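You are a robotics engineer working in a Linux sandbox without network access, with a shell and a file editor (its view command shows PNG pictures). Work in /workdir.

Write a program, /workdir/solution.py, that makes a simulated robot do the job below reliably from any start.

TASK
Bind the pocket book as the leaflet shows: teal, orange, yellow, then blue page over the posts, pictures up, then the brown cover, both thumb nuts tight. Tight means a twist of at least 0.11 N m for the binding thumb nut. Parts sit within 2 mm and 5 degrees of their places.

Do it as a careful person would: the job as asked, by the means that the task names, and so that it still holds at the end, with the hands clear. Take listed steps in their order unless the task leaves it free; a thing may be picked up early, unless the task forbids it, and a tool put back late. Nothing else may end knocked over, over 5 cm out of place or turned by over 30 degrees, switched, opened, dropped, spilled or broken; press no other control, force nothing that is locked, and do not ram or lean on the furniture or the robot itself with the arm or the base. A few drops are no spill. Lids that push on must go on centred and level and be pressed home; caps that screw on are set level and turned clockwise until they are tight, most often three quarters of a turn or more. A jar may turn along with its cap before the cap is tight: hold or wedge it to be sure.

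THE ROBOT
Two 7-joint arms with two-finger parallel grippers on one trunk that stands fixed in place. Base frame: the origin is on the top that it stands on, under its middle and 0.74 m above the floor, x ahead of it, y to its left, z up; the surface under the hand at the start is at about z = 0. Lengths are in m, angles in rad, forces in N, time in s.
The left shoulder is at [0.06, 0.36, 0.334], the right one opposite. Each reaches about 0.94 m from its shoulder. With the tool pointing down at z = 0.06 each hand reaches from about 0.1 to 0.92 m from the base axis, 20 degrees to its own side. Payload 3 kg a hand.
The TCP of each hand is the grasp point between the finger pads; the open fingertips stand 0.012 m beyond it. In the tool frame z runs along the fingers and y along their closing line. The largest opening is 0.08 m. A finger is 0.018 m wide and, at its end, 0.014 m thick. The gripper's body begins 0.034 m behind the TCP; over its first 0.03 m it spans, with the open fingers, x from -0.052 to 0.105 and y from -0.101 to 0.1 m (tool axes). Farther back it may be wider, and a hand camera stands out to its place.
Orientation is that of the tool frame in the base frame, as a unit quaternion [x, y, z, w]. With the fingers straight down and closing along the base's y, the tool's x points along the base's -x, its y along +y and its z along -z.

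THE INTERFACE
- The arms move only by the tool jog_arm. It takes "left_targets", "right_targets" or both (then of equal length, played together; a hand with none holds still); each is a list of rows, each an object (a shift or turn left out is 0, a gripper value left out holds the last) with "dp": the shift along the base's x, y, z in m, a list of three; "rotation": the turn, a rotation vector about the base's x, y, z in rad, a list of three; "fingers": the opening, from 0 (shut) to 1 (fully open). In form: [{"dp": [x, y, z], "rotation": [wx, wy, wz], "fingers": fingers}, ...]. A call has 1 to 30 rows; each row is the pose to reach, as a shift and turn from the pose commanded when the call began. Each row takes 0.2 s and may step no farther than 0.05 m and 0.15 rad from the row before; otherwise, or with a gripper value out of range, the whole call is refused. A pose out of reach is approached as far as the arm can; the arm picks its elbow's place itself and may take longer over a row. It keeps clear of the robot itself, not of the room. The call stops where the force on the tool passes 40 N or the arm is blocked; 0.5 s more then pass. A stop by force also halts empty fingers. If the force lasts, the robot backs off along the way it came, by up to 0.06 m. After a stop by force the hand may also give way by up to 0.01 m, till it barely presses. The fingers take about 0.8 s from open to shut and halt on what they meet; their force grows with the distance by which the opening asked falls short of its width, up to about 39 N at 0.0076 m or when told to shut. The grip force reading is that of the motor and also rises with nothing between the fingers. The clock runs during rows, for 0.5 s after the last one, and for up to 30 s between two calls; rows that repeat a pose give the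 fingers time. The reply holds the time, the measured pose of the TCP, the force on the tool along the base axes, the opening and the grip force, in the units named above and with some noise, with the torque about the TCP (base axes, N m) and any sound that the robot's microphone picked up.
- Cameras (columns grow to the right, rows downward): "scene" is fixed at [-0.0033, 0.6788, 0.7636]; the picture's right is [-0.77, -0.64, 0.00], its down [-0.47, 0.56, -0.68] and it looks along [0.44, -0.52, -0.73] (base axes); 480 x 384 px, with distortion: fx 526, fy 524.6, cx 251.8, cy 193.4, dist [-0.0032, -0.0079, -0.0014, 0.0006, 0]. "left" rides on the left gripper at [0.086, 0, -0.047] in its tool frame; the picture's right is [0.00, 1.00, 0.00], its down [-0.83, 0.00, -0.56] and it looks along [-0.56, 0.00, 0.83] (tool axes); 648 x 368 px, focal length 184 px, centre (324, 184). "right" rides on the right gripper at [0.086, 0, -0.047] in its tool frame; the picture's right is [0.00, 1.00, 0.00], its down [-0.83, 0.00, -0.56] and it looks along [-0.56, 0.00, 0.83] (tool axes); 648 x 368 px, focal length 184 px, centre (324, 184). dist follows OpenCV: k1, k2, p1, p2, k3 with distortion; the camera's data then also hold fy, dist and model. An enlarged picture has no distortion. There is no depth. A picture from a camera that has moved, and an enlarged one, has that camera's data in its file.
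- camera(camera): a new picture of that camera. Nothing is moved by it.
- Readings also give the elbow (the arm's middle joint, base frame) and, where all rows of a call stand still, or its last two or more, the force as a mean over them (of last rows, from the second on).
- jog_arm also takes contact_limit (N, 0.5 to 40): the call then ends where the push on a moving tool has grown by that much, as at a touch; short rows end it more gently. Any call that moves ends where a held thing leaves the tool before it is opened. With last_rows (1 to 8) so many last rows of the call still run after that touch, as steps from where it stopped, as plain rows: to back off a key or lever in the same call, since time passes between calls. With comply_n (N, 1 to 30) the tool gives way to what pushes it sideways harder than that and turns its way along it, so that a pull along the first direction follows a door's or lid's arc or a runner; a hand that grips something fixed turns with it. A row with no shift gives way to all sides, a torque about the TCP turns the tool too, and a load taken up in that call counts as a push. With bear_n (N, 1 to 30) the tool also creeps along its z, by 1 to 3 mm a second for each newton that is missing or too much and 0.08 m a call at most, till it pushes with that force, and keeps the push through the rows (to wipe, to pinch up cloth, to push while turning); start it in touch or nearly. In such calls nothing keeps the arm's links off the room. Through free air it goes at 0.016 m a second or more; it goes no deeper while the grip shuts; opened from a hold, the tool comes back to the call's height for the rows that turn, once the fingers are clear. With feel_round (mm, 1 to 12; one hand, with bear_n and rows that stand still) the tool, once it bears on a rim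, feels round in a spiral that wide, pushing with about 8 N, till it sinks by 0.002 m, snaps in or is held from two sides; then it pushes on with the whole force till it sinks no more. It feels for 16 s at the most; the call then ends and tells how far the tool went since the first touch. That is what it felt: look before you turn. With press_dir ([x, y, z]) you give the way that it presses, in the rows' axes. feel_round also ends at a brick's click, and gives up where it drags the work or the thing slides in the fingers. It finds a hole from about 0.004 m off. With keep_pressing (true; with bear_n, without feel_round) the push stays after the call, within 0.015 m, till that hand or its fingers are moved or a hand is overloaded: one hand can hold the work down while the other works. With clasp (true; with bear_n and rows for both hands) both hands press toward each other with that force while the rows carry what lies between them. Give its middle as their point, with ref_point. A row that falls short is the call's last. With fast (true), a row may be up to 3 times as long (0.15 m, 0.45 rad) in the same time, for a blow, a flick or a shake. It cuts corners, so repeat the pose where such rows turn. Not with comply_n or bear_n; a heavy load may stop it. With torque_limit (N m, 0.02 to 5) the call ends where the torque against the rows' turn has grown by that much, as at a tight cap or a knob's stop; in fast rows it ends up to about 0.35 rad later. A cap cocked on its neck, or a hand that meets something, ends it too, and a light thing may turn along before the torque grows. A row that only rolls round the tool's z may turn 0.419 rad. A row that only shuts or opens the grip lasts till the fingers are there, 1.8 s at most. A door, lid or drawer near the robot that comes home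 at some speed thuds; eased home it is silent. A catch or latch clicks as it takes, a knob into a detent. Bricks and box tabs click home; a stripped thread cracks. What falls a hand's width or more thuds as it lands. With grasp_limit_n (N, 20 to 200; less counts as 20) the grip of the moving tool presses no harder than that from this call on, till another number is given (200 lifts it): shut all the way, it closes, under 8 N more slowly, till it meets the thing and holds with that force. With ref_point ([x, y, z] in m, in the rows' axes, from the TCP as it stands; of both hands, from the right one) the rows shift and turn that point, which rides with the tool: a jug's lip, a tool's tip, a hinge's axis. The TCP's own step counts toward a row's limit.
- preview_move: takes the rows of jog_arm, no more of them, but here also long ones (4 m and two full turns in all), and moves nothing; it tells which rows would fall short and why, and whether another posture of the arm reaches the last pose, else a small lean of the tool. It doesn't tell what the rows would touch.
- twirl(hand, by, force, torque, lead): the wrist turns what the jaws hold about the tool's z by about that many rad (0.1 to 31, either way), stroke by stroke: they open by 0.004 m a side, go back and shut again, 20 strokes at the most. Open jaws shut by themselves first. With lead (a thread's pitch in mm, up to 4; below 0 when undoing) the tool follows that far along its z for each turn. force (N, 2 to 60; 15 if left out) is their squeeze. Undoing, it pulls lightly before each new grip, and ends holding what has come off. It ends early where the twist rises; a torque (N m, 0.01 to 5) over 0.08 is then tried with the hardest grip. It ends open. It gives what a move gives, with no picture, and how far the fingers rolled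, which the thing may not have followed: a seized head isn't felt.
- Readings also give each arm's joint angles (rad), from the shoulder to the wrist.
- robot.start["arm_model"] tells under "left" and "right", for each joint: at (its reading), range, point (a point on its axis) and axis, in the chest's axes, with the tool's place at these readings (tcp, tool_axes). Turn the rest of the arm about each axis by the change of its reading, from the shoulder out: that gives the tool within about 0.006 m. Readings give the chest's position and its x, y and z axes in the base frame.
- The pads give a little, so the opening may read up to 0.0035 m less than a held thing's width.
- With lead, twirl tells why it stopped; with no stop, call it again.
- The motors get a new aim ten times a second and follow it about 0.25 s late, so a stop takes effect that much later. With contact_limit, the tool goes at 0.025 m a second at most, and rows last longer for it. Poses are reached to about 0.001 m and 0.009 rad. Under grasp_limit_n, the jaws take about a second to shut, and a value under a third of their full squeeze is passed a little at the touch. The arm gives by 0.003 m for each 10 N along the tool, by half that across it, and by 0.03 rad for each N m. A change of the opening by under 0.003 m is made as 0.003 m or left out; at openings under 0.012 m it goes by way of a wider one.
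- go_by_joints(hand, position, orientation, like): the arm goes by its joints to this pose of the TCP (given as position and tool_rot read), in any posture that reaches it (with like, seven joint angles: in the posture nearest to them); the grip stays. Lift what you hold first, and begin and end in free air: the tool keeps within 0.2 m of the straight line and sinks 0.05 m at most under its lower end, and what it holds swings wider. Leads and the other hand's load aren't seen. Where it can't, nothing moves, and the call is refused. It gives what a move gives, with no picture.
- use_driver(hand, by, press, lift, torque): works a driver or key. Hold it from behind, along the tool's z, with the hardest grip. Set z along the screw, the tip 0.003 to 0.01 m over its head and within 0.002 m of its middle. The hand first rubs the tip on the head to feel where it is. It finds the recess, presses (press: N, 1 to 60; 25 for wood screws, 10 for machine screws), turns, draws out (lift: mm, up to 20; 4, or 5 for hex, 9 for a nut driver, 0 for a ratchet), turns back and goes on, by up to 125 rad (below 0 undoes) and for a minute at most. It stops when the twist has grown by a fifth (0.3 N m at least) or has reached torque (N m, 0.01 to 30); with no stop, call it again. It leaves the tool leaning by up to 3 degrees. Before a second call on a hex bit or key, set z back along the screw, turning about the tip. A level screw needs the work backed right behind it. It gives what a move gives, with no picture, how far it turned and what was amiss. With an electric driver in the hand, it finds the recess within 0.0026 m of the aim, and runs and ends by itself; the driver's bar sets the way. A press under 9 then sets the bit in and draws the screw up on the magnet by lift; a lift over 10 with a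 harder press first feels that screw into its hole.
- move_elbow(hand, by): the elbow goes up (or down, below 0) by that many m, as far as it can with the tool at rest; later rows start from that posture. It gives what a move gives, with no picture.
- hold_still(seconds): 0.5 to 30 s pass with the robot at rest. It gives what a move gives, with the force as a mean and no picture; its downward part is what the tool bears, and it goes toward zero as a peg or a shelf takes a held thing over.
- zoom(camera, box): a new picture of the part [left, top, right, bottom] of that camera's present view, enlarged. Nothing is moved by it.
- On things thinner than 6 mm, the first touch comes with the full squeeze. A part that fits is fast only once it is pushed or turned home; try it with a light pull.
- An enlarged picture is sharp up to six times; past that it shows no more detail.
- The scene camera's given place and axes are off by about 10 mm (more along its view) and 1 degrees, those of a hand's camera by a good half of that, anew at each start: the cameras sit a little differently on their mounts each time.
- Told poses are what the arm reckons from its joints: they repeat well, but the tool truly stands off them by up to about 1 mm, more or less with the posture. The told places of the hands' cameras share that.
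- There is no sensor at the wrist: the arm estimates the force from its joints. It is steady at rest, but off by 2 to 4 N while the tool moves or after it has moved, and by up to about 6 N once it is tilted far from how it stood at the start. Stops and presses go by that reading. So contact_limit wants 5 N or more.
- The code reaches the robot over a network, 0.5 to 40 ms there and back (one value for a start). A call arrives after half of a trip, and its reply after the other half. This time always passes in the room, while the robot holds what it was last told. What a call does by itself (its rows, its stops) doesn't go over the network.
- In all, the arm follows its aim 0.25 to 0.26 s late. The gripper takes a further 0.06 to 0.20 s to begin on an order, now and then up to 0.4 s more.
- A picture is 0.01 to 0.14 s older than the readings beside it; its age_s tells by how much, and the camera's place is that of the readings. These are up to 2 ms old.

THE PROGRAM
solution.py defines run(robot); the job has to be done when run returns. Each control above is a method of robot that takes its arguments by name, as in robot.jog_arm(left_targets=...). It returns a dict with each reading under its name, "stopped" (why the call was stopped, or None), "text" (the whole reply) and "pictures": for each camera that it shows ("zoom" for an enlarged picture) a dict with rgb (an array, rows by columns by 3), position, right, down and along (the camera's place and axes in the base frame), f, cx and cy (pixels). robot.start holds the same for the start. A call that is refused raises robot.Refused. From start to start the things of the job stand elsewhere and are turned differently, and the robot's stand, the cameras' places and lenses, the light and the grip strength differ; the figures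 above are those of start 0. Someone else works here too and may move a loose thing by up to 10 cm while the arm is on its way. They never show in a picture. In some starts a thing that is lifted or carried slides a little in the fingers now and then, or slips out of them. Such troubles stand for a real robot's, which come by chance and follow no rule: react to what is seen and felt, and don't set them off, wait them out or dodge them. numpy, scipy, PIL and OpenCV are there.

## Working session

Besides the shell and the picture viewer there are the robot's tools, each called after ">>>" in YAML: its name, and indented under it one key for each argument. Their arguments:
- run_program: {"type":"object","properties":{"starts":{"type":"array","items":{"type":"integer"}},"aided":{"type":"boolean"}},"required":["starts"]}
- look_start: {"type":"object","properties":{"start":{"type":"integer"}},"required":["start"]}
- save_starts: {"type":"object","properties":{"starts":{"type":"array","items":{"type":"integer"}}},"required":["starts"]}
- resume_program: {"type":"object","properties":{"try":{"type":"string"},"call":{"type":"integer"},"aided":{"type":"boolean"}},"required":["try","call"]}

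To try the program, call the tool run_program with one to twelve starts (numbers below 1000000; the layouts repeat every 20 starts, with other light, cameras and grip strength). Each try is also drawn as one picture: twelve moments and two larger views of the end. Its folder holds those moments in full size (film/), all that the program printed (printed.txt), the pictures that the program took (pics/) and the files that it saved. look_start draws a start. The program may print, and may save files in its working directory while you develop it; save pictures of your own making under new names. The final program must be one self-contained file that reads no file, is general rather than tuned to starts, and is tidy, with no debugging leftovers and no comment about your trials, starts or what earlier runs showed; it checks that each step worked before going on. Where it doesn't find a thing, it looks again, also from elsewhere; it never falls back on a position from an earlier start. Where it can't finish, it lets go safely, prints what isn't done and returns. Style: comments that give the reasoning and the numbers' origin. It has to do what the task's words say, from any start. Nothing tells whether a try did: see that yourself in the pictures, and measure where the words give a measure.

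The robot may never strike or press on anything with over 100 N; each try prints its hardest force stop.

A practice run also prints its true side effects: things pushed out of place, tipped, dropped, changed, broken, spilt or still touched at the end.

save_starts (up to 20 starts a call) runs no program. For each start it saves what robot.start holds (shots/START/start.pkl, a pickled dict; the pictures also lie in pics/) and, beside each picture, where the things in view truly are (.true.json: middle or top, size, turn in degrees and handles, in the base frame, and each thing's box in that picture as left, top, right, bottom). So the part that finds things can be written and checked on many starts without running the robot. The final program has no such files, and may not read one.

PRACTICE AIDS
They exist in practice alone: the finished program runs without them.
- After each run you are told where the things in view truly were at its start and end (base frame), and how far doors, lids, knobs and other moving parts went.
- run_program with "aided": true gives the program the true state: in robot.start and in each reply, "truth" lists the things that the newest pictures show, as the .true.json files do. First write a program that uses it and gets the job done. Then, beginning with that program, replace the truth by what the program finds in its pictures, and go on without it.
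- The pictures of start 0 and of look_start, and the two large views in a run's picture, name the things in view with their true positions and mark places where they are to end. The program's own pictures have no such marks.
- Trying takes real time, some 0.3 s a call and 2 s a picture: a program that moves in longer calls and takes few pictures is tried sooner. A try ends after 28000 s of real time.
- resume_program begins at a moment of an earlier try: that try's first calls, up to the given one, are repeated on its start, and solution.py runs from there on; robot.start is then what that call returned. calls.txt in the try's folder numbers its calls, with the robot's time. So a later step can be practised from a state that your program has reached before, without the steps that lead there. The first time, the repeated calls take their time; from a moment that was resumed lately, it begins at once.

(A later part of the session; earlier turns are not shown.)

```bash
cd /workdir; cat src/f_job.py
```

```text
# ---------------------------------------------------------------- the job

Grip = namedtuple("Grip", "pose width opening")   # the pose is the tool's, in the thing's frame
HOVER = 40 * MM          # the last look before a grasp is taken from this far above it
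FINGERTIP = (9, 12)      # mm from the TCP to a fingertip's corner, across and along the tool
# Near the table the hand can lean from camera low to camera high by this much.
TILTS = (-0.4, 0.8)

PITCH = 0.8 * MM / (2 * np.pi)   # the thread's travel per rad: an M5 post
STIFFNESS = 2.1 / MM             # N per m by which the arm gives along a vertical tool
# The wrist's headings, from the bearing of the post, between which a stroke
# runs clockwise; both are 0.5 rad short of the joint's stops.
STROKE = (2.85, -1.45)
NUT_OPENING = 34 * MM


class Binder(Bench):
    """The left hand threads the sheets; the right hand fits the nuts."""

    def __init__(self, robot):
        super().__init__(robot)
        self.home = None      # where the book lay at first
        self.tight = set()

    # ------------------------------------------------------------ taking and putting down

    def can_take(self, hand, thing, grip):
        goal = thing.pose @ grip.pose
        return (self.is_clear(hand, goal, grip.opening) and self.is_clear(hand, goal, grip.width, [thing])
                and hand.reaches(goal) and hand.reaches(raised(goal, HOVER))
                and all(self.is_clear(hand, raised(goal, up * MM), grip.opening) for up in (6, 15, 28)))

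    def pick(self, hand, thing, grips, slack, squeeze):
        """Take a thing with the first grip there is room for. It is looked at from
        above and again between the open fingers, since it may be moved at any time."""
        for _ in range(3):
            grip = next((grip for grip in grips(thing) if self.can_take(hand, thing, grip)), None)
            if grip is None:
                raise Cramped(f"there is no room for the fingers at the {thing.name}")
            above = raised(thing.pose @ grip.pose, HOVER)
            self.travel(hand, above, opening=grip.opening)
            if not self.track(thing, [hand.look(thing, margin=15 * MM)], slack, 5 * MM):
                raise Setback(f"the {thing.name} isn't where it was")
            goal = thing.pose @ grip.pose
            if np.linalg.norm((goal - above)[:2, 3]) < 4 * MM and self.can_take(hand, thing, grip):
                break
        else:
            raise Setback(f"the {thing.name} can't be pinned down")
        dev_note("grip", p6(grip.pose), round(grip.opening, 4), "at", p6(goal))  #DEV
        # A grip that only just gets over a sheet's edge is taken on down to what it lies on.
        depth = carry(grip.pose, make_fingers(grip.width).hull)[:, 2].min()
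        deeper = 3 * MM if thing.name != "nut" and depth > 0 else 0
        hand.feel(raised(goal, 15 * MM), step=0.02)
        if hand.stopped or not hand.feel(raised(goal, -deeper), step=(2 if deeper else 5) * MM):
            if hand.pose[2, 3] > goal[2, 3] + (1 if deeper else 2.5) * MM:
                raise Setback(f"a finger met something beside the {thing.name}")
            hand.move(raised(hand.aim, 0.4 * MM), pressing=True)
        before = thing.place.copy()
        if not self.track(thing, [hand.look(thing)], slack, 2 * MM) or np.linalg.norm(thing.place - before) > 3 * MM:
            raise Setback(f"the {thing.name} has moved")
        hand.set_fingers(0, squeeze)
        # The pads give, so the opening reads up to 3.5 mm short.
        if not -3.5 * MM < hand.opening - grip.width < 1.5 * MM:
            raise Setback(f"the {thing.name} isn't gripped: the opening reads {hand.opening:.4f} m")
        held = inverse(hand.pose) @ thing.pose
        held[1, 3] = inverse(grip.pose)[1, 3]   # shutting has centred it
        hand.load, hand.grip, hand.source = thing, held, thing.pose
        return grip

    def measure_load(self, hand, slack):
        """See how the thing lies in the fingers, since it may slide there."""
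        thing = hand.load
        view = hand.look(thing, margin=12 * MM)
        if not self.track(thing, [view], slack, 3 * MM):
            guesses = [hand.pose @ pose((x * MM, 0, z * MM), (0, pitch, 0)) @ hand.grip
                       for x in (0, -7, 7) for z in (0, 6) for pitch in (0, -0.25, 0.25)]
            if best_fit(thing, guesses, slack * 3, [view], 4 * MM, [], enough=0.75) < SEEN:
                thing.pose = hand.pose @ hand.grip
                raise Setback(f"the {thing.name} can't be made out in the fingers")
        hand.grip = inverse(hand.pose) @ thing.pose

    def release(self, hand):
        """Open the fingers a little and rise clear."""
        hand.load = None
        hand.set_fingers(min(hand.opening + 12 * MM, hand.FULL_OPENING))
        hand.go(raised(hand.aim, HOVER))

    def put_down(self, hand, goal):
        self.travel(hand, raised(goal, 12 * MM), step=0.03)
        hand.feel(goal, step=3 * MM)
        self.release(hand)

    def withdraw(self, hand):
        """After a setback: put down what is still held, and get the hand clear."""
        holding = hand.load and hand.opening > 10 * MM
        try:
            if holding and hand.load.name == "nut":
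                self.stand_nut(hand.load)
            elif holding:
                self.put_down(hand, raised(hand.source @ inverse(hand.grip), MM))
        except Setback:
            if hand.load and hand.opening > 10 * MM:
                hand.feel(raised(hand.aim, 20 * MM - hand.aim[2, 3]))
        hand.load = None
        if hand.aim[2, 3] < 0.1:
            hand.set_fingers(min(hand.opening + 8 * MM, hand.FULL_OPENING))
            hand.move(raised(hand.aim, HOVER), step=0.02)

    def persist(self, hand, step, tries):
        """Do a step, and after a setback again, telling it that it has to look anew."""
        for attempt in range(tries):
            try:
                return step(attempt > 0)
            except (Setback, hand.robot.Refused) as setback:
                print(f"Setback: {setback}")
                dev_note("SETBACK", setback)  #DEV
                self.withdraw(hand)
        raise Setback(f"{tries} tries failed")

    # ------------------------------------------------------------ pages and cover

    def seat(self, height=0.0):
        """The next layer's pose on the book, or so much above it."""
        return raised(self.posts, stack_height(self.bound) * MM + height)

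    def release_height(self, held):
        """How far above its seat a sheet is let go: the fingertips, which reach
        below it, stay just over the layer beneath."""
        return max(1.5 * MM, 1.2 * MM - carry(inverse(held), make_fingers(0).hull)[:, 2].min())

    def sheet_grips(self, sheet):
        """Grips on a sheet's long edges that also serve at the book, the best first."""
        options = []
        for (depth, cost), tilt, along, yaw in product([(3, 0), (1, 2), (-1.3, 4)], (0, 0.2, 0.45, 0.6, 0.75),
                                                       range(-49, 50, 7), (0, np.pi)):
            # The pad is 18 mm wide: it goes wholly on the tab or wholly off it.
            from_tab = abs(along - TABS.get(sheet.name, 1000))
            if 3 < from_tab < 22:
                continue
            tab = 8 * (from_tab <= 3)
            height = FINGERTIP[0] * np.sin(tilt) + FINGERTIP[1] * np.cos(tilt) - depth
            relative = tool(np.array([along, -tab / 2, height]) * MM, yaw, tilt)
            # A leaned hand looks straight down at the sheet, but holds a shallow grip by a corner only.
            cost += abs(along) / 20 + 3 * abs(tilt - (CAMERA_DOWN if depth == 3 else 0)) + tab / 40 + yaw / 10
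            options += [(cost + (9 - room) / 5, Grip(relative, (SHEET[1] + tab) * MM, (SHEET[1] + tab + 2 * room) * MM))
                        for room in (7, 4, 2.5)]
        for _, grip in sorted(options, key=lambda option: option[0]):
            if self.is_clear(self.left, sheet.pose @ grip.pose, grip.opening):
                goal = self.seat(self.release_height(inverse(grip.pose))) @ grip.pose
                if (self.left.reaches(goal) and self.left.reaches(raised(goal, HOVER))
                        and self.is_clear(self.left, goal, grip.width + 4 * MM, [sheet], 0.5 * MM)):
                    yield grip

    def holes(self, sheet):
        """How far a sheet's holes are from their seats: the larger miss sideways, and both heights."""
        holes = np.pad(POSTS, ((0, 0), (0, 1))) * MM
        miss = carry(inverse(self.seat()) @ sheet.pose, holes) - holes
        return np.linalg.norm(miss[:, :2], axis=1).max(), miss[:, 2]

    def thread(self, sheet):
        """Carry the held sheet to the book and let it go low down on the posts."""
        hand = self.left
        # Pinched by its long edges, a sheet can slide and pitch, but not turn otherwise.
        slack = np.array([3 * MM, MM, 2 * MM, 0.02, 0.1, 0.02])
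        tips = (POST_TOP - stack_height(self.bound)) * MM
        side = np.sign((inverse(self.posts) @ sheet.pose)[1, 3])
        # From above the book the sheet hides it, so the book is checked on from beside it.
        self.travel(hand, self.seat(tips + 11 * MM) @ pose((0, side * 0.068, 0)) @ inverse(hand.grip), step=0.03)
        before = self.book.pose
        if not self.track_book([hand.look(self.book)]) or np.linalg.norm(self.book.place - before[:3, 3]) > 2.5 * MM:
            raise Setback("the book has moved")
        self.shift_book(before)
        self.travel(hand, self.seat(tips + 11 * MM) @ inverse(hand.grip), step=0.03)
        for _ in range(3):
            self.measure_load(hand, slack)
            low = self.seat(self.release_height(hand.grip)) @ inverse(hand.grip)
            if not (hand.reaches(low) and self.is_clear(hand, low, hand.opening + 4 * MM, [sheet], 0.5 * MM)):
                raise Setback(f"the {sheet.name} sheet has slid too far in the fingers")
            hand.go(self.seat(tips + 3 * MM) @ inverse(hand.grip))
            hand.feel(low, step=3 * MM)
            self.measure_load(hand, slack)
            miss, heights = self.holes(sheet)
            dev_note("threading", round(miss * 1000, 2), heights * 1000, "tips", tips, hand.stopped)  #DEV
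            if miss < 2.5 * MM and heights.max() < min(tips - 2.5 * MM, self.release_height(hand.grip) + 3 * MM):
                return self.release(hand)
            hand.go(raised(hand.aim, tips + 11 * MM - heights.min()), step=0.01)
        raise Setback(f"the {sheet.name} sheet doesn't go over the posts")

    def is_seated(self, sheet):
        miss, heights = self.holes(sheet)
        dev_note("seated?", round(miss * 1000, 2), heights * 1000, round(lean_of(sheet.pose), 3))  #DEV
        return miss < 2 * MM and np.abs(heights).max() < 1.5 * MM and lean_of(sheet.pose) < 0.04

    def bind(self, name, anew):
        """Put the next page or the cover on the posts."""
        hand, sheet = self.left, self.sheets[name]
        if anew or sheet.pose is None:
            self.find_sheet(sheet)
            if not self.is_seated(sheet):
                self.find_book(hand)
        if not self.is_seated(sheet):
            if lean_of(sheet.pose) > np.pi / 2:
                raise Setback(f"the {name} sheet lies face down")
            self.pick(hand, sheet, self.sheet_grips, FLAT, 25)
            self.thread(sheet)
            sheet.pose = self.seat()
        views = [hand.look(sheet, self.book)]
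        if not (self.track(sheet, views, FLAT * (1, 1, 2, 4, 4, 1), 2.5 * MM) and self.is_seated(sheet)):
            raise Setback(f"the {name} sheet doesn't lie on the book")
        del self.sheets[name]
        self.bound += 1
        self.book = make_book(self.bound).at(self.posts)
        self.track_book(views, MM)
        self.track_posts(views)

    # ------------------------------------------------------------ getting a nut onto its post

    def post_foot(self, post):
        """The point of a post that is level with the cover's top."""
        return carry(self.posts, np.array([*POSTS[post], stack_height(self.bound)]) * MM)

    def nut_grips(self, nut):
        """Grips across a nut's rim, the best first. Only one along its axis can
        screw it on; with any other it is first stood upright somewhere."""
        axis = nut.pose[:3, 2] if lean_of(nut.pose) > 0.06 else UP
        nut.pose = level(nut.place, np.arctan2(axis[1], axis[0])) @ pose(turn=(0, np.arccos(axis[2]), 0))
        options = []
        for spin, pitch, depth in product(np.radians(np.arange(0, 360, 15)), np.arange(-15, 16) / 5, (3, 1)):
            # The fingertips pass the middle of the rim, 9 mm up the nut, by depth.
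            relative = tool((0, 0, 9 * MM), spin, pitch) @ pose((0, 0, (depth - FINGERTIP[1]) * MM))
            goal = nut.pose @ relative
            lean, roll = np.pi - lean_of(goal), abs(goal[2, 1])
            if lean < 0.9 and roll < 0.35:
                cost = (10 * abs(pitch - np.clip(pitch, *TILTS)) + 4 * (pitch != 0) + lean + 2 * roll + (3 - depth) / 2
                        + abs(self.right.heading(goal) - self.right.heading(self.right.aim)) / 5)
                options += [(cost + (9 - room) / 5, Grip(relative, NUT_WIDTH * MM, (NUT_WIDTH + 2 * room) * MM))
                            for room in (8, 4)]
        return [grip for _, grip in sorted(options, key=lambda option: option[0])]

    def stand_nut(self, nut):
        """Set the held nut down as nearly upright as the hand can, on the nearest
        open, level place where upright fingers can take it again."""
        hand = self.right
        tilt = np.clip(np.arctan2(hand.grip[0, 2], -hand.grip[2, 2]), *TILTS)
        room = Thing("room", [cylinder((0, 0), 70, (1, 40))])
        spots = [nut.place + (x, y, 0) for x in np.arange(-10, 11) * 0.02 for y in np.arange(-10, 11) * 0.02]
        for spot in sorted(spots, key=lambda spot: np.linalg.norm(spot - nut.place)):
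            room.pose = level((*spot[:2], self.ground(spot, nut)))
            if not (all(abs(self.ground(point, nut) - room.place[2]) < MM for point in room.points[:40:5])
                    and room.place[2] < (BOARD_TOP + 2) * MM
                    and all(room.distance(thing) > 0 for thing in self.things(nut))):
                continue
            regrip = tool(room.place + 18 * MM * UP, hand.bearing(spot))
            if not (all(hand.reaches(raised(regrip, up)) for up in (-0.03, 0.08))
                    and self.is_roomy(hand, pose((0.03, 0, 0)) @ regrip)):
                continue
            for yaw in sorted(hand.bearing(spot) + np.arange(-3, 7) / 2, key=lambda y: abs(y - hand.heading(hand.aim))):
                goal = tool((0, 0, 0), yaw, tilt)
                lowest = min(part.points[:, 2].min() for part in (nut.at(goal @ hand.grip), hand.fingers.at(goal)))
                goal = pose(room.place - (*(goal @ hand.grip)[:2, 3], lowest - 1.2 * MM)) @ goal
                if (hand.reaches(goal) and hand.reaches(raised(goal, 0.06))
                        and self.is_clear(hand, goal, NUT_OPENING, [nut])):
                    dev_note("stand", p6(goal @ hand.grip), round(tilt, 2))  #DEV
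                    return self.put_down(hand, goal)
        raise Setback("there is no place to stand the nut")

    def offer_nut(self, nut, post):
        """Put the held nut on a post. False if it doesn't sit true in the fingers."""
        hand = self.right
        slack = np.array([0.7 * MM, 0.7 * MM, 0.7 * MM, 0.05, 0.05, 0.01])
        tip = (POST_TOP - stack_height(self.bound)) * MM

        def over_post(height):
            upright = tool((0, 0, 0), hand.bearing(self.post_foot(post)) + STROKE[0])
            return pose(self.post_foot(post) + height * UP - (upright @ hand.grip)[:3, 3]) @ upright

        self.travel(hand, over_post(tip + 14 * MM), step=0.03)
        for _ in range(3):
            self.measure_load(hand, slack)
            dev_note("held nut", p6(hand.grip), round(lean_of(nut.pose), 3))  #DEV
            if lean_of(nut.pose) > 0.07 or np.linalg.norm(hand.grip[:2, 3]) > 4 * MM or hand.grip[2, 3] > 22 * MM:
                return False
            views = [hand.look(self.book)]
            if not self.track_book(views, 3 * MM):
                raise Setback("the book has moved")
            self.track_posts(views)
            hand.go(over_post(tip + 2 * MM))
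            # The nut slides about 3 mm down the post before the thread stops it.
            hand.feel(over_post(tip - 6 * MM), step=1.5 * MM, pressing=True)
            depth = tip - (nut.place - self.post_foot(post))[2]
            dev_note("offered", round(depth * 1000, 2), hand.stopped)  #DEV
            if hand.opening < 10 * MM:
                raise Setback("the nut has slipped out of the fingers")
            if 1.6 * MM < depth < 5 * MM:
                hand.load, hand.aim = None, hand.aim if hand.stopped else over_post(tip - depth)
                self.nuts.remove(nut)
                self.on_post[post] = nut
                return True
            hand.go(raised(hand.aim, 14 * MM + depth), step=0.01)
        return False

    # ------------------------------------------------------------ screwing it tight

    def take_nut_anew(self, post, heading, views=()):
        """Let go of a nut on its post, turn the hand back, measure the nut and take
        it again. Gives how far it still stands off the cover."""
        hand, nut = self.right, self.on_post[post]

        def around():
            # The fingertips go 8 mm down the rim, which leaves them room over the cover's gears.
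            return tool(nut.place + (NUT_HEIGHT + 4.3) * MM * UP, heading)

        if hand.opening < NUT_OPENING - 4 * MM:
            hand.set_fingers(NUT_OPENING)
        if np.linalg.norm((around() - hand.aim)[:3, 3]) > 8 * MM:
            self.travel(hand, raised(around(), 12 * MM), opening=NUT_OPENING)
            if not hand.feel(around()):
                raise Setback("a finger met something beside the nut")
        else:
            hand.go(around())
        views = [hand.look(self.book, nut), *views]
        if not (self.track_book(views[:1], 3 * MM)
                and self.track(nut, views, np.array([0.5 * MM, 0.5 * MM, 2 * MM, 0.03, 0.03, 0.01]), 2 * MM)):
            raise Setback("the nut isn't to be seen on its post")
        if np.linalg.norm((around() - hand.pose)[:3, 3]) > MM:
            hand.go(around())
        hand.set_fingers(0)
        if not -3.5 * MM < hand.opening - NUT_WIDTH * MM < 1.5 * MM:
            raise Setback(f"the nut isn't gripped: the opening reads {hand.opening:.4f} m")
        return nut.place[2] - self.book.place[2] - stack_height(self.bound) * MM

    def twist(self, post, free, turn, press):
        """Turn the gripped nut clockwise from the pose free, pressing by aiming so
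        much deeper. Gives the new free pose, the picture taken after it and how
        far the book has turned along."""
        hand, nut = self.right, self.on_post[post]
        # Under a push the hand also gives way sideways, by a sixth as much, away from its shoulder.
        push = -press * (UP + level((0, 0, 0), hand.bearing(nut.place))[:3, 0] / 6)
        end = raised(free @ level((0, 0, 0), turn), -turn * PITCH)
        if not hand.move(pose(push) @ free, pose(push) @ end, pressing=True):
            raise Setback(f"the stroke was stopped: {hand.stopped}")
        view, before = hand.look(self.book, nut, margin=20 * MM), self.book.pose
        pivot, others = level(nut.place), self.things(self.book, self.board)
        self.shift_book(max((pivot @ level((0, 0, 0), -angle) @ inverse(pivot) @ before
                             for angle in np.arange(0, turn + 0.05, 0.04)),
                            key=lambda guess: support(self.book.at(guess), [view], others, MM)))
        if not self.track_book([view]):
            self.shift_book(before)
            raise Setback("the book can't be made out under the hand")
        return end, view, wrap(yaw_of(before) - yaw_of(self.book.pose))

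    def straighten_book(self):
        """With the nut gripped and no push on it, move the book back to its place."""
        hand = self.right
        eased = tool(hand.pose[:3, 3] + 0.3 * MM * UP, hand.heading(hand.aim))
        back = level((*self.home[:2, 3], 0), yaw_of(self.home)) @ inverse(level((*self.book.place[:2], 0), yaw_of(self.book.pose)))
        hand.move(eased, back @ eased, step=0.01, pressing=True)
        self.shift_book(back @ self.book.pose)

    def run_down(self, post, gripped):
        """Spin the nut down till it takes the book along. The book lies loose and is
        only held by the push on the nut, so the strokes get short as the gap closes."""
        hand, nut = self.right, self.on_post[post]
        first, last = hand.bearing(nut.place) + np.array(STROKE)
        views = []
        for _ in range(16):
            gap = nut.place[2] - self.post_foot(post)[2] if gripped else self.take_nut_anew(post, first, views)
            free, left, gripped = tool(hand.aim[:3, 3], first), first - last, False
            dev_note("gap", round(gap * 1000, 2))  #DEV
            while left > 0.2:
                # The gap is measured to about 0.3 mm.
                turn = min(left, max(0.4, (gap - 0.4 * MM) / PITCH))
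                free, view, spun = self.twist(post, free, turn, 2.5 * MM)
                dev_note("run", round(turn, 2), "spun", round(spun, 3), dev_rel(nut))  #DEV
                if spun > 0.08:
                    return self.straighten_book()
                nut.pose = raised(nut.pose, -turn * PITCH)
                gap, left, views = gap - turn * PITCH, left - turn, [view]
            hand.move(free, opening=NUT_OPENING, pressing=True)
        raise Setback("the nut doesn't run down")

    def tighten(self, post):
        """Ratchet the nut tight under a firm push. The pushed book sticks to its mat
        up to about 0.03 N m and 0.015 N m more for each newton. So where it turns
        along under 8 N or more, the nut has borne 0.15 N m: more than the 0.11 asked."""
        hand = self.right
        middle = hand.heading(hand.aim)
        middle = np.clip(middle, *(hand.bearing(self.post_foot(post)) + np.array([STROKE[1] + 0.7, STROKE[0] - 0.7])))
        proofs = 0
        for stroke in range(20):
            # The rim is faceted, so each grip is taken a little differently turned.
            gap = self.take_nut_anew(post, middle + 0.1 * (stroke % 3))
            _, _, spun = self.twist(post, tool(hand.aim[:3, 3], hand.heading(hand.aim)), 0.4, 6 * MM)
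            push = (hand.pose[2, 3] - hand.aim[2, 3]) * STIFFNESS
            dev_note("ratchet", stroke, "gap", round(gap * 1000, 2), "push", round(push, 1), "spun", round(spun, 3), dev_rel(self.on_post[post]))  #DEV
            self.straighten_book()
            proofs += spun > 0.07 and push > 8
            if proofs >= 3 and stroke >= 5:
                break
        else:
            raise Setback("the nut doesn't get tight")
        self.tight.add(post)
        for _ in range(3):
            self.track_book([hand.look(self.book)], 3 * MM)
            if np.linalg.norm(self.book.points - self.book.at(self.home).points, axis=1).max() < 1.2 * MM:
                break
            self.straighten_book()
        self.release(hand)

    def fasten(self, post, anew):
        """Fetch a nut, put it on a post and screw it tight."""
        hand, nut, gripped = self.right, None, False
        if anew:
            self.find_book(hand)
            self.check_post(post)
        for _ in range(6):
            if post in self.on_post:
                self.run_down(post, gripped)
                return self.tighten(post)
            nut = self.find_nut(nut)
            grip = self.pick(hand, nut, self.nut_grips, np.array([3 * MM, 3 * MM, MM, 0.03, 0.03, 0.01]), 200)
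            if grip.pose[2, 2] < -0.999 and self.offer_nut(nut, post):
                gripped = np.linalg.norm(hand.grip[:2, 3]) < 1.2 * MM
            else:
                hand.go(raised(hand.aim, 20 * MM))
                self.stand_nut(nut)
        raise Setback("the nut doesn't get onto its post")

    def check_post(self, post):
        """See whether there is a nut on a post; one may have been left or have dropped there."""
        self.on_post.pop(post, None)
        nut = make_nut().at(level(self.post_foot(post) + 2.5 * MM * UP))
        views = self.look_round(self.right, nut, 0.14, 2, 10 * MM)
        if (self.track(nut, views, np.array([MM, MM, 3 * MM, 0.1, 0.1, 0.01]), 3 * MM)
                and np.linalg.norm((nut.place - self.post_foot(post))[:2]) < 2 * MM):
            self.on_post[post] = nut

    def ready_right(self):
        """Calibrate the right camera by rolling the hand over the book, as the strokes will."""
        hand, before = self.right, self.book.pose
        self.overview(hand)
        point = self.book.place + (0, 0, 0.095)
        self.calibrate(hand, [tool(point, hand.bearing(point) + yaw) for yaw in np.linspace(*STROKE[::-1], 4)])
        # The two arms differ a little in what they measure, so the book's place is carried over.
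        strayed = np.linalg.norm((self.home - before)[:3, 3]) > 10 * MM
        self.home = self.book.pose @ inverse(before) @ (before if strayed else self.home)

    # ------------------------------------------------------------ all of it

    def work(self):
        # The hands start close over the leaflet's top.
        for hand in (self.left, self.right):
            hand.go(raised(hand.aim, 0.06))
        self.rest(self.right)
        self.persist(self.left, lambda anew: self.survey(), 3)
        self.home = self.book.pose
        dev_stage(self, "pages")  #DEV
        for name in ORDER[self.bound:]:
            self.persist(self.left, lambda anew: self.bind(name, anew), 7)
        self.rest(self.left)
        dev_stage(self, "nuts")  #DEV
        self.persist(self.right, lambda anew: self.ready_right(), 3)
        for post in range(len(POSTS)):
            self.persist(self.right, lambda anew: self.fasten(post, anew), 7)

    def leave(self):
        """Let go of all and take the hands away."""
        for hand in (self.right, self.left):
            try:
                self.withdraw(hand)
                self.rest(hand)
            except (Setback, hand.robot.Refused) as setback:
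                print(f"The {hand.side} hand couldn't be taken to its rest: {setback}")


def run(robot):
    binder = Binder(robot)
    try:
        binder.work()
        print("The book is bound, and both nuts are tight.")
    except (Setback, robot.Refused) as setback:
        print(f"Stopped: {setback}. Not on the posts: {', '.join(ORDER[binder.bound:]) or 'nothing'}. "
              f"Nuts not tight: {len(POSTS) - len(binder.tight)}.")
    binder.leave()
```

```bash
cd /workdir; cat src/b_sight.py src/c_search.py; cat dev/hooks.py dev/build.py dev/x_nuts.py
```

```text
# ---------------------------------------------------------------- pictures

class View:
    """A picture of a hand's camera. Its place is the told one, corrected by
    what that hand has learned about its camera's mount."""

    def __init__(self, picture, hand, hiders=()):
        self.rgb = np.asarray(picture["rgb"], np.float32)
        self.f = float(picture["f"])
        self.centre = np.array([picture["cx"], picture["cy"]], float) - 0.5
        self.told = np.eye(4)
        self.told[:3, :3] = Rotation.from_matrix(
            np.array([picture["right"], picture["down"], picture["along"]]).T).as_matrix()
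        self.told[:3, 3] = picture["position"]
        self.hand, self.hiders = hand, hiders

    @property
    def frame(self):
        return self.told @ self.hand.correction

    def project(self, points):
        """The pixels of points, and their depths."""
        local = carry(inverse(self.frame), points)
        depth = np.maximum(local[..., 2], 1e-3)
        return self.centre + self.f * local[..., :2] / depth[..., None], depth

    def shows(self, pixels, margin=2):
        limit = np.array(self.rgb.shape[1::-1]) - 1 - margin
        return ((pixels >= margin) & (pixels <= limit)).all(-1)

    def colours(self, pixels):
        """The colours at a two-dimensional array of pixels."""
        return cv2.remap(self.rgb, pixels.astype(np.float32), None, cv2.INTER_LINEAR,
                         borderMode=cv2.BORDER_REPLICATE)

    def outline(self, thing, others):
        """The visible points of a thing's edges: places, pixels, depths and
        the edges' normals in the picture."""
        eye = self.frame[:3, 3]
        points, tangents = thing.edges(eye)
        pixels, depth = self.project(points)
        along = self.project(points + MM * tangents)[0] - pixels
        # An edge that runs toward the camera is too short in the picture to tell anything.
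        keep = self.shows(pixels) & (np.linalg.norm(along, axis=1) > 0.25 * MM * self.f / depth)
        for hider in [thing, *self.hiders, *others]:
            if keep.any():
                keep[keep] = ~hider.hides(points[keep], eye)
        return points[keep], pixels[keep], depth[keep], unit(along[keep]) @ [[0, 1], [-1, 0]]

    def find_edges(self, pixels, normals, spread):
        """Look across each expected edge for steps in colour. Gives how far off
        they lie (a mean that favours strong steps within about spread pixels)
        and a weight from 0 to 1 for having found one."""
        blur = max(1.0, 0.12 * spread.mean())
        reach = int(2.5 * spread.mean() + 3 * blur + 2)
        offsets = np.arange(-reach, reach + 1)
        line = pixels[:, None] + offsets[:, None] * normals[:, None]
        aside = 1.5 * blur * (normals @ [[0, 1], [-1, 0]])[:, None]
        profile = sum(self.colours(line + k * aside) for k in (-1, 0, 1)) / 3
        slope = ndimage.gaussian_filter1d(profile, blur, axis=1, order=1) * 2.5 * max(blur, 1.3)
        # A shadow changes brightness but hardly hue, so a change of hue counts more.
        smooth = ndimage.gaussian_filter1d(profile, blur, axis=1)
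        tone = unit(smooth + 10)
        plain = (slope ** 2).sum(2)
        hue = plain - (slope * tone).sum(2) ** 2
        step = np.sqrt(np.maximum(plain + 6 * hue, 0))
        before, here, after = step[:, :-2], step[:, 1:-1], step[:, 2:]
        peak = (here > before) & (here >= after)
        where = offsets[1:-1] + peak * (after - before) / np.maximum(4 * here - 2 * before - 2 * after, 1e-9)
        here = here / (smooth[:, 1:-1].mean(2) + 40)
        # Wood grain and camera noise give steps of up to about 0.15.
        strength = peak * here ** 3 / (here ** 3 + 0.25 ** 3) * np.sqrt(here / (here.max(1, keepdims=True) + 1e-9))
        votes = strength * np.exp(-0.5 * (where / spread[:, None]) ** 2)
        total = votes.sum(1)
        return (votes * where).sum(1) / (total + 1e-9), np.minimum(total, 1)


def support(thing, views, others=(), tolerance=0.5 * MM):
    """The share of a thing's visible edges that the pictures bear out."""
    weights = [np.zeros(10)]   # a glimpse of a few points is no proof
    for view in views:
        _, pixels, depth, normals = view.outline(thing, others)
        if len(pixels):
            weights.append(view.find_edges(pixels, normals, np.maximum(tolerance * view.f / depth, 0.8))[1])
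    return np.concatenate(weights).mean()


def fit(things, slacks, views, reach, others=(), calibrate=False):
    """Move things till their edges lie on the edges in the pictures.

    A thing's slack says how far it may be from its present pose (m and rad,
    in its own axes); reach is how far off the edges are looked for at first.
    With calibrate, the mount of the camera that took the views is fitted too."""
    hand = views[0].hand
    priors = [thing.pose.copy() for thing in things]
    stiffness = np.concatenate(slacks) ** -2.0
    if calibrate:
        # The task gives a hand camera's error as a good half of 10 mm and 1 degree.
        stiffness = np.concatenate([stiffness, np.repeat([6 * MM, 0.012], 3) ** -2.0])
    for spread in [reach, *np.geomspace(reach, 0.3 * MM, 9), 0.3 * MM]:
        strays = [inverse(prior) @ thing.pose for prior, thing in zip(priors, things)]
        strays += [hand.correction] * calibrate
        normal = np.diag(stiffness)
        pull = -stiffness * np.concatenate([[*s[:3, 3], *turn_of(s)] for s in strays])
        for view in views:
            frame = view.frame
            for k, thing in enumerate(things):
                hiders = [*others, *(t for t in things if t is not thing)]
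                points, pixels, depth, normals = view.outline(thing, hiders)
                if not len(points):
                    continue
                window = np.maximum(spread * view.f / depth, 1.0)
                offset, weight = view.find_edges(pixels, normals, window)
                # How far an edge moves in the picture for a move of its point, in camera axes.
                slant = (normals * (pixels - view.centre)).sum(1) / view.f
                gain = np.column_stack([normals, -slant]) * (view.f / depth)[:, None]
                own = gain @ frame[:3, :3].T @ thing.pose[:3, :3]
                rows = np.zeros((len(points), len(stiffness)))
                rows[:, 6 * k:6 * k + 6] = np.hstack([own, np.cross(carry(inverse(thing.pose), points), own)])
                if calibrate:
                    rows[:, -6:] = -np.hstack([gain, np.cross(carry(inverse(frame), points), gain)])
                weighted = rows * (weight / window ** 2)[:, None]
                normal += weighted.T @ rows
                pull += weighted.T @ offset
        steps = np.linalg.solve(normal, pull).reshape(-1, 6)
        for thing, step in zip(things, steps):
            thing.pose = thing.pose @ pose(step[:3], step[3:])
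        if calibrate:
            hand.correction = hand.correction @ pose(steps[-1, :3], steps[-1, 3:])


# ---------------------------------------------------------------- searching

# Hues as log(red / green) and log(blue / green), less those of the table's
# wood in the same camera. That takes out the light and the camera's cast.
# Yellow has a second entry for where it is so bright that it washes out.
HUES = [("table", 0, 0), ("plywood", -0.09, 0.03), ("back", -0.12, 0.12), ("board", -0.18, 0.29),
        ("teal", -0.45, 0.28), ("orange", 0.23, -0.30), ("yellow", -0.15, -0.28), ("yellow", -0.25, -0.07),
        ("blue", -0.48, 0.68), ("brown", 0.04, 0.18), ("nut", 0.04, -0.55)]


def tones(rgb):
    """Brightness and the two hue values, all logarithmic."""
    logs = np.log(rgb + 8)
    return np.stack([logs.mean(-1), logs[..., 0] - logs[..., 1], logs[..., 2] - logs[..., 1]], -1)


def likeness(hues, name):
    """From 0 to 1: how much more the hues look like this thing's than like any other's."""
    odds = [np.exp(-((hues - hue) ** 2).sum(-1) / (2 * 0.1 ** 2)) + 1e-30 for _, *hue in HUES]
    return sum(odd for odd, entry in zip(odds, HUES) if entry[0] == name) / sum(odds)


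class Chart:
    """What some views show of a plane, drawn to scale: its hues, brightness and edges."""

    def __init__(self, views, plane, size, cell=2 * MM):
        self.plane, self.cell = plane, cell
        x, y = np.meshgrid(*[np.arange(-side / 2, side / 2, cell) for side in size], indexing="ij")
        points = carry(plane, np.stack([x, y, 0 * x], -1))
        self.points = points
        self.hues = np.zeros((*x.shape, 2), np.float32)
        self.light = np.zeros(x.shape, np.float32)
        self.edges = np.zeros(x.shape, np.complex64)
        best = np.zeros(x.shape)
        for view in views:
            eye = view.frame[:3, 3]
            pixels, depth = view.project(points)
            seen = view.shows(pixels)
            if not seen.any():
                continue
            for hider in view.hiders:
                seen[seen] = ~hider.hides(points[seen], eye)
            soft = cv2.GaussianBlur(view.rgb, (0, 0), max(0.5, 0.35 * cell * view.f / np.median(depth)))
            tone = tones(cv2.remap(soft, pixels.astype(np.float32), None, cv2.INTER_LINEAR,
                                   borderMode=cv2.BORDER_REPLICATE))
            # Squaring doubles the slope's angle, so that an edge's two sides count alike.
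            slope = np.gradient(tone * (1, 2.5, 2.5), axis=0) + 1j * np.gradient(tone * (1, 2.5, 2.5), axis=1)
            doubled = (slope ** 2).sum(-1)
            # Each cell is taken from the view that sees it best.
            detail = ndimage.binary_erosion(seen) * view.f / np.linalg.norm(points - eye, axis=-1) ** 2
            better = detail > best
            best[better] = detail[better]
            self.hues[better] = (tone[..., 1:] - view.hand.wood)[better]
            self.light[better] = (tone[..., 0] - np.median(tone[..., 0][seen]))[better]
            self.edges[better] = (doubled / (np.abs(doubled) + 0.1 ** 2))[better]

    def search(self, name, shape, count):
        """The best places for a block's outline filled with the named hue: a list
        of scores (0 to 2) and poses in the plane. Half turns aren't told apart."""
        like = likeness(self.hues, name).astype(np.float32)
        radius = int(np.hypot(*shape.half[:2]) / self.cell) + 4
        steps = np.arange(-radius, radius + 1) * self.cell
        grid = np.stack([*np.meshgrid(steps, steps, indexing="ij"), np.zeros((len(steps),) * 2)], -1)
        pillar = Block((0, 0), 2 * shape.half[:2] / MM, (-500, 500), shape.radius / MM)
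        yaws = [0.0] if shape.round else np.radians(np.arange(-90, 90, 5))

        def match(field, kernel):
            return cv2.filter2D(np.ascontiguousarray(field), -1, kernel.astype(np.float32),
                                borderType=cv2.BORDER_CONSTANT)

        scores = []
        for yaw in yaws:
            gap = pillar.gap(carry(level((0, 0, 0), -yaw), grid)) / self.cell
            band = np.exp(-0.5 * (gap / 0.8) ** 2)
            slope = np.gradient(gap, axis=0) + 1j * np.gradient(gap, axis=1)
            rim = band / band.sum() * slope ** 2
            inside, around = gap < -0.5, (gap > 1) & (gap < 3.5)
            scores.append(match(self.edges.real, rim.real) + match(self.edges.imag, rim.imag)
                          + match(like, inside / inside.sum() - 0.5 * around / around.sum()))
        score, which = np.max(scores, 0), np.argmax(scores, 0)
        found = []
        for _ in range(count):
            i, j = np.unravel_index(score.argmax(), score.shape)
            found.append((score[i, j], pose(self.points[i, j], turn_of(self.plane)) @ level((0, 0, 0), yaws[which[i, j]])))
            near = int(15 * MM / self.cell)
            score[max(i - near, 0):i + near + 1, max(j - near, 0):j + near + 1] = -1
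        return found


# How far a fit may move a thing from its guess: x, y, z in m, then the turns in rad.
FLAT = np.array([0.01, 0.01, 0.001, 0.005, 0.005, 0.1])
LOOSE = np.array([0.01, 0.01, 0.01, 0.3, 0.3, 0.2])


def best_fit(thing, guesses, slack, views, reach, others, enough=1.0):
    """Fit a thing from each guess in turn, or till one's support is enough.
    Leaves it at the best result and gives that one's support."""
    best = -1
    for guess in guesses:
        twin = thing.at(guess)
        # A guess at the wrong height is right in one view only, so that one comes first.
        for some in [views[:1], views][:len(views)]:
            fit([twin], [slack], some, reach, others)
        score = support(twin, views, others)
        if score > best:
            best, thing.pose = score, twin.pose
        if best >= enough:
            break
    return best


def along_sight(frame, view, height):
    """A pose slid along the camera's line of sight to a height."""
    sight = view.frame[:3, 3] - frame[:3, 3]
    return pose(sight * (height - frame[2, 3]) / sight[2]) @ frame


def sheet_guesses(top, thickness, leaning=False):
    """Ways for a flat part to lie with the middle of its top face at a pose."""
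    leans = [(0, 0, 0)] + leaning * [(0.35, 0, 0), (-0.35, 0, 0), (0, 0.2, 0), (0, -0.2, 0), (np.pi, 0, 0)]
    half = pose((0, 0, -thickness * MM / 2))
    return [top @ half @ level((0, 0, 0), yaw) @ pose(turn=lean) @ half for yaw in (0, np.pi) for lean in leans]


def nut_guesses(middle):
    """Ways for a nut to lie round a point: upright, leaning, on its side or upside down."""
    return [level(middle, 2 * np.pi * k / count) @ pose(turn=(0, lean, 0)) @ pose((0, 0, -8 * MM))
            for lean, count in [(0, 1), (np.pi / 4, 8), (np.pi / 2, 8), (np.pi, 1)] for k in range(count)]


def find_leaflet(chart):
    """The leaflet is a large white patch, and white has the hue of the board's grey mat.
    Of the lines that touch the patch from the robot's side, its foot is the one nearest its middle."""
    white = ndimage.binary_opening(likeness(chart.hues, "board") > 0.5, iterations=2)
    labels, count = ndimage.label(white)
    large = [k for k in range(1, count + 1) if (labels == k).sum() * chart.cell ** 2 > 0.06 ** 2]
    if not large:
        return None
    points = chart.points[np.isin(labels, large)]
    spans = {yaw: carry(level((0, 0, 0), -yaw), points) for yaw in np.radians(np.arange(-25, 26))}
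    yaw = min(spans, key=lambda yaw: spans[yaw][:, 0].mean() - spans[yaw][:, 0].min())
    front = spans[yaw][:, 0].min()
    foot = spans[yaw][spans[yaw][:, 0] < front + 0.03, 1]
    # The fingers may hide either end, so what isn't seen of its width is added on both sides.
    width = LEAFLET_WIDTH + abs(LEAFLET_WIDTH - np.ptp(foot) / MM)
    return make_leaflet(width).at(level((0, 0, 0), yaw)
                                  @ pose((front, (foot.min() + foot.max()) / 2, 0), (0, -np.pi / 3, 0)))


# ---------------------------------------------------------------- DEV hooks
import pickle as _pk, traceback as _tb, time as _time
np.set_printoptions(precision=2, suppress=True, linewidth=220)
_D = dict(out=None, truth=None, clock=0, calls=0, views=[], elbow={}, job=None)
class _Stop(Exception): pass
def p6(T): return np.r_[T[:3, 3] * 1000, np.degrees(turn_of(T))]
def _true(thing):
    if not _D['truth'] or thing.pose is None: return ''
    key = {'book': 'back', 'board': 'board'}.get(thing.name, thing.name)
    c = [t for t in _D['truth'] if key in t['name']]
    if not c: return ''
    mid = carry(thing.pose, {'nut': (0, 0, .007), 'book': (0, 0, .0137), 'board': (0, 0, .0095), 'brown': (0, 0, .002)}.get(thing.name, (0, -.004, .0015)))
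    t = min(c, key=lambda t: np.linalg.norm(t['centre'] - mid))
    return ' err%s%s tilt %d/%d' % (np.round((mid - t['centre']) * 1000, 1), '' if key == 'nut' else ' yaw %.1f' % np.degrees(wrap(yaw_of(thing.pose) - np.radians(t['yaw'] + 90))), np.degrees(lean_of(thing.pose)) + .5, t['tilt'])
def dev_note(*a):
    a = ['%s@%s%s' % (x.name, None if x.pose is None else np.round(p6(x.pose), 1), _true(x)) if isinstance(x, Thing) else x for x in a]
    print('%3d %5.1f' % (_D['calls'], _D['clock']), *a, file=_D['out'], flush=True)
def dev_rel(nut):
    T = _D['truth']
    if not T: return ''
    n = [t for t in T if 'nut' in t['name']]; b = [t for t in T if 'back' in t['name']]
    if not n or not b: return ''
    n = min(n, key=lambda t: np.linalg.norm((t['centre'] - nut.place)[:2]))
    return 'rel %d nz %.0f book %d' % ((n['yaw'] - b[0]['yaw']) % 360, n['centre'][2] * 1000, b[0]['yaw'] + 90)
def dev_view(hand, view, reply):
    j = _D['job']
    _D['views'].append(dict(call=_D['calls'], side=hand.side, told=view.told, f=view.f, centre=view.centre, tool=hand.pose, opening=hand.opening, correction=hand.correction, wood=hand.wood,
                            truth=reply.get('truth'), bound=j.bound, things=[(t.name, t.pose.copy()) for t in j.things()], leaflet=j.leaflet and j.leaflet.pose, posts=j.posts))
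def dev_move(hand, goal):
    miss = (hand.pose - goal)[:3, 3] * 1000
    if hand.stopped or np.linalg.norm(miss) > 8: dev_note('   move', hand.side, 'at', p6(hand.pose), 'miss', miss, 'F', hand.force, str(hand.stopped)[:110])
def dev_stage(job, stage):
    dev_note('STAGE', stage, job.leaflet or '', 'cpu %.0f' % _time.process_time())
    if stage in DEV_STOP: raise _Stop()
    if stage in DEV_HOOK: DEV_HOOK[stage](job)
class _Robot:
    def __init__(s, r):
        s._r, s.Refused, s.start = r, r.Refused, dict(r.start); _D['truth'] = r.start.get('truth')
        if 'left' not in (r.start.get('pictures') or {}):
            s.start['pictures'] = {h: r.camera(camera=h)['pictures'][h] for h in ('left', 'right')}
    def __getattr__(s, name):
        def call(**kw):
            try: r = getattr(s._r, name)(**kw)
            except s.Refused as e: dev_note('REFUSED', name, e); raise
            _D['calls'] += 1; _D['clock'] = r.get('clock', _D['clock'])
            if r.get('truth'): _D['truth'] = r['truth']
            for h in ('left', 'right'):
                if h + '_elbow' in r:
                    e = np.array(r[h + '_elbow']); m = _D['elbow'].setdefault(h, [e.copy(), e.copy()]); np.minimum(m[0], e, m[0]); np.maximum(m[1], e, m[1])
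            return r
        return call
_run, _init = run, Binder.__init__
def _init2(s, robot): _init(s, robot); _D['job'] = s
Binder.__init__ = _init2
DEV_STOP, DEV_HOOK = (), {}
def run(robot):
    _D['out'] = open('dbg.txt', 'w')
    try: _run(_Robot(robot))
    except _Stop: pass
    except Exception: dev_note('CRASH', _tb.format_exc()); print('CRASH')
    dev_note('END elbows', _D['elbow'], 'cpu %.0f' % _time.process_time())
    _pk.dump(_D['views'], open('views.pkl', 'wb'))
"""build.py final | dev [extra.py ...] ['python line']"""
import sys,glob,os
src=''.join(open(f).read() for f in sorted(glob.glob('/workdir/src/*.py')))
if sys.argv[1]=='final': src=''.join(l for l in src.splitlines(True) if '#DEV' not in l)
else:
    src+=open('/workdir/dev/hooks.py').read()
    for a in sys.argv[2:]: src+='\n'+(open(a).read() if os.path.exists(a) else a)+'\n'
compile(src,'solution.py','exec'); open('/workdir/solution.py','w').write(src); print(len(src.splitlines()),'lines')
# resume after the pages
def _work(self):
    self.bound, self.book, self.sheets = 5, make_book(5), {}
    self.persist(self.left, lambda anew: self.survey(), 3)
    self.home = self.book.pose
    self.rest(self.left)
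    dev_stage(self, "nuts")
    self.persist(self.right, lambda anew: self.ready_right(), 3)
    for post in range(len(POSTS)):
        self.persist(self.right, lambda anew: self.fasten(post, anew), 7)
Binder.work = _work
```

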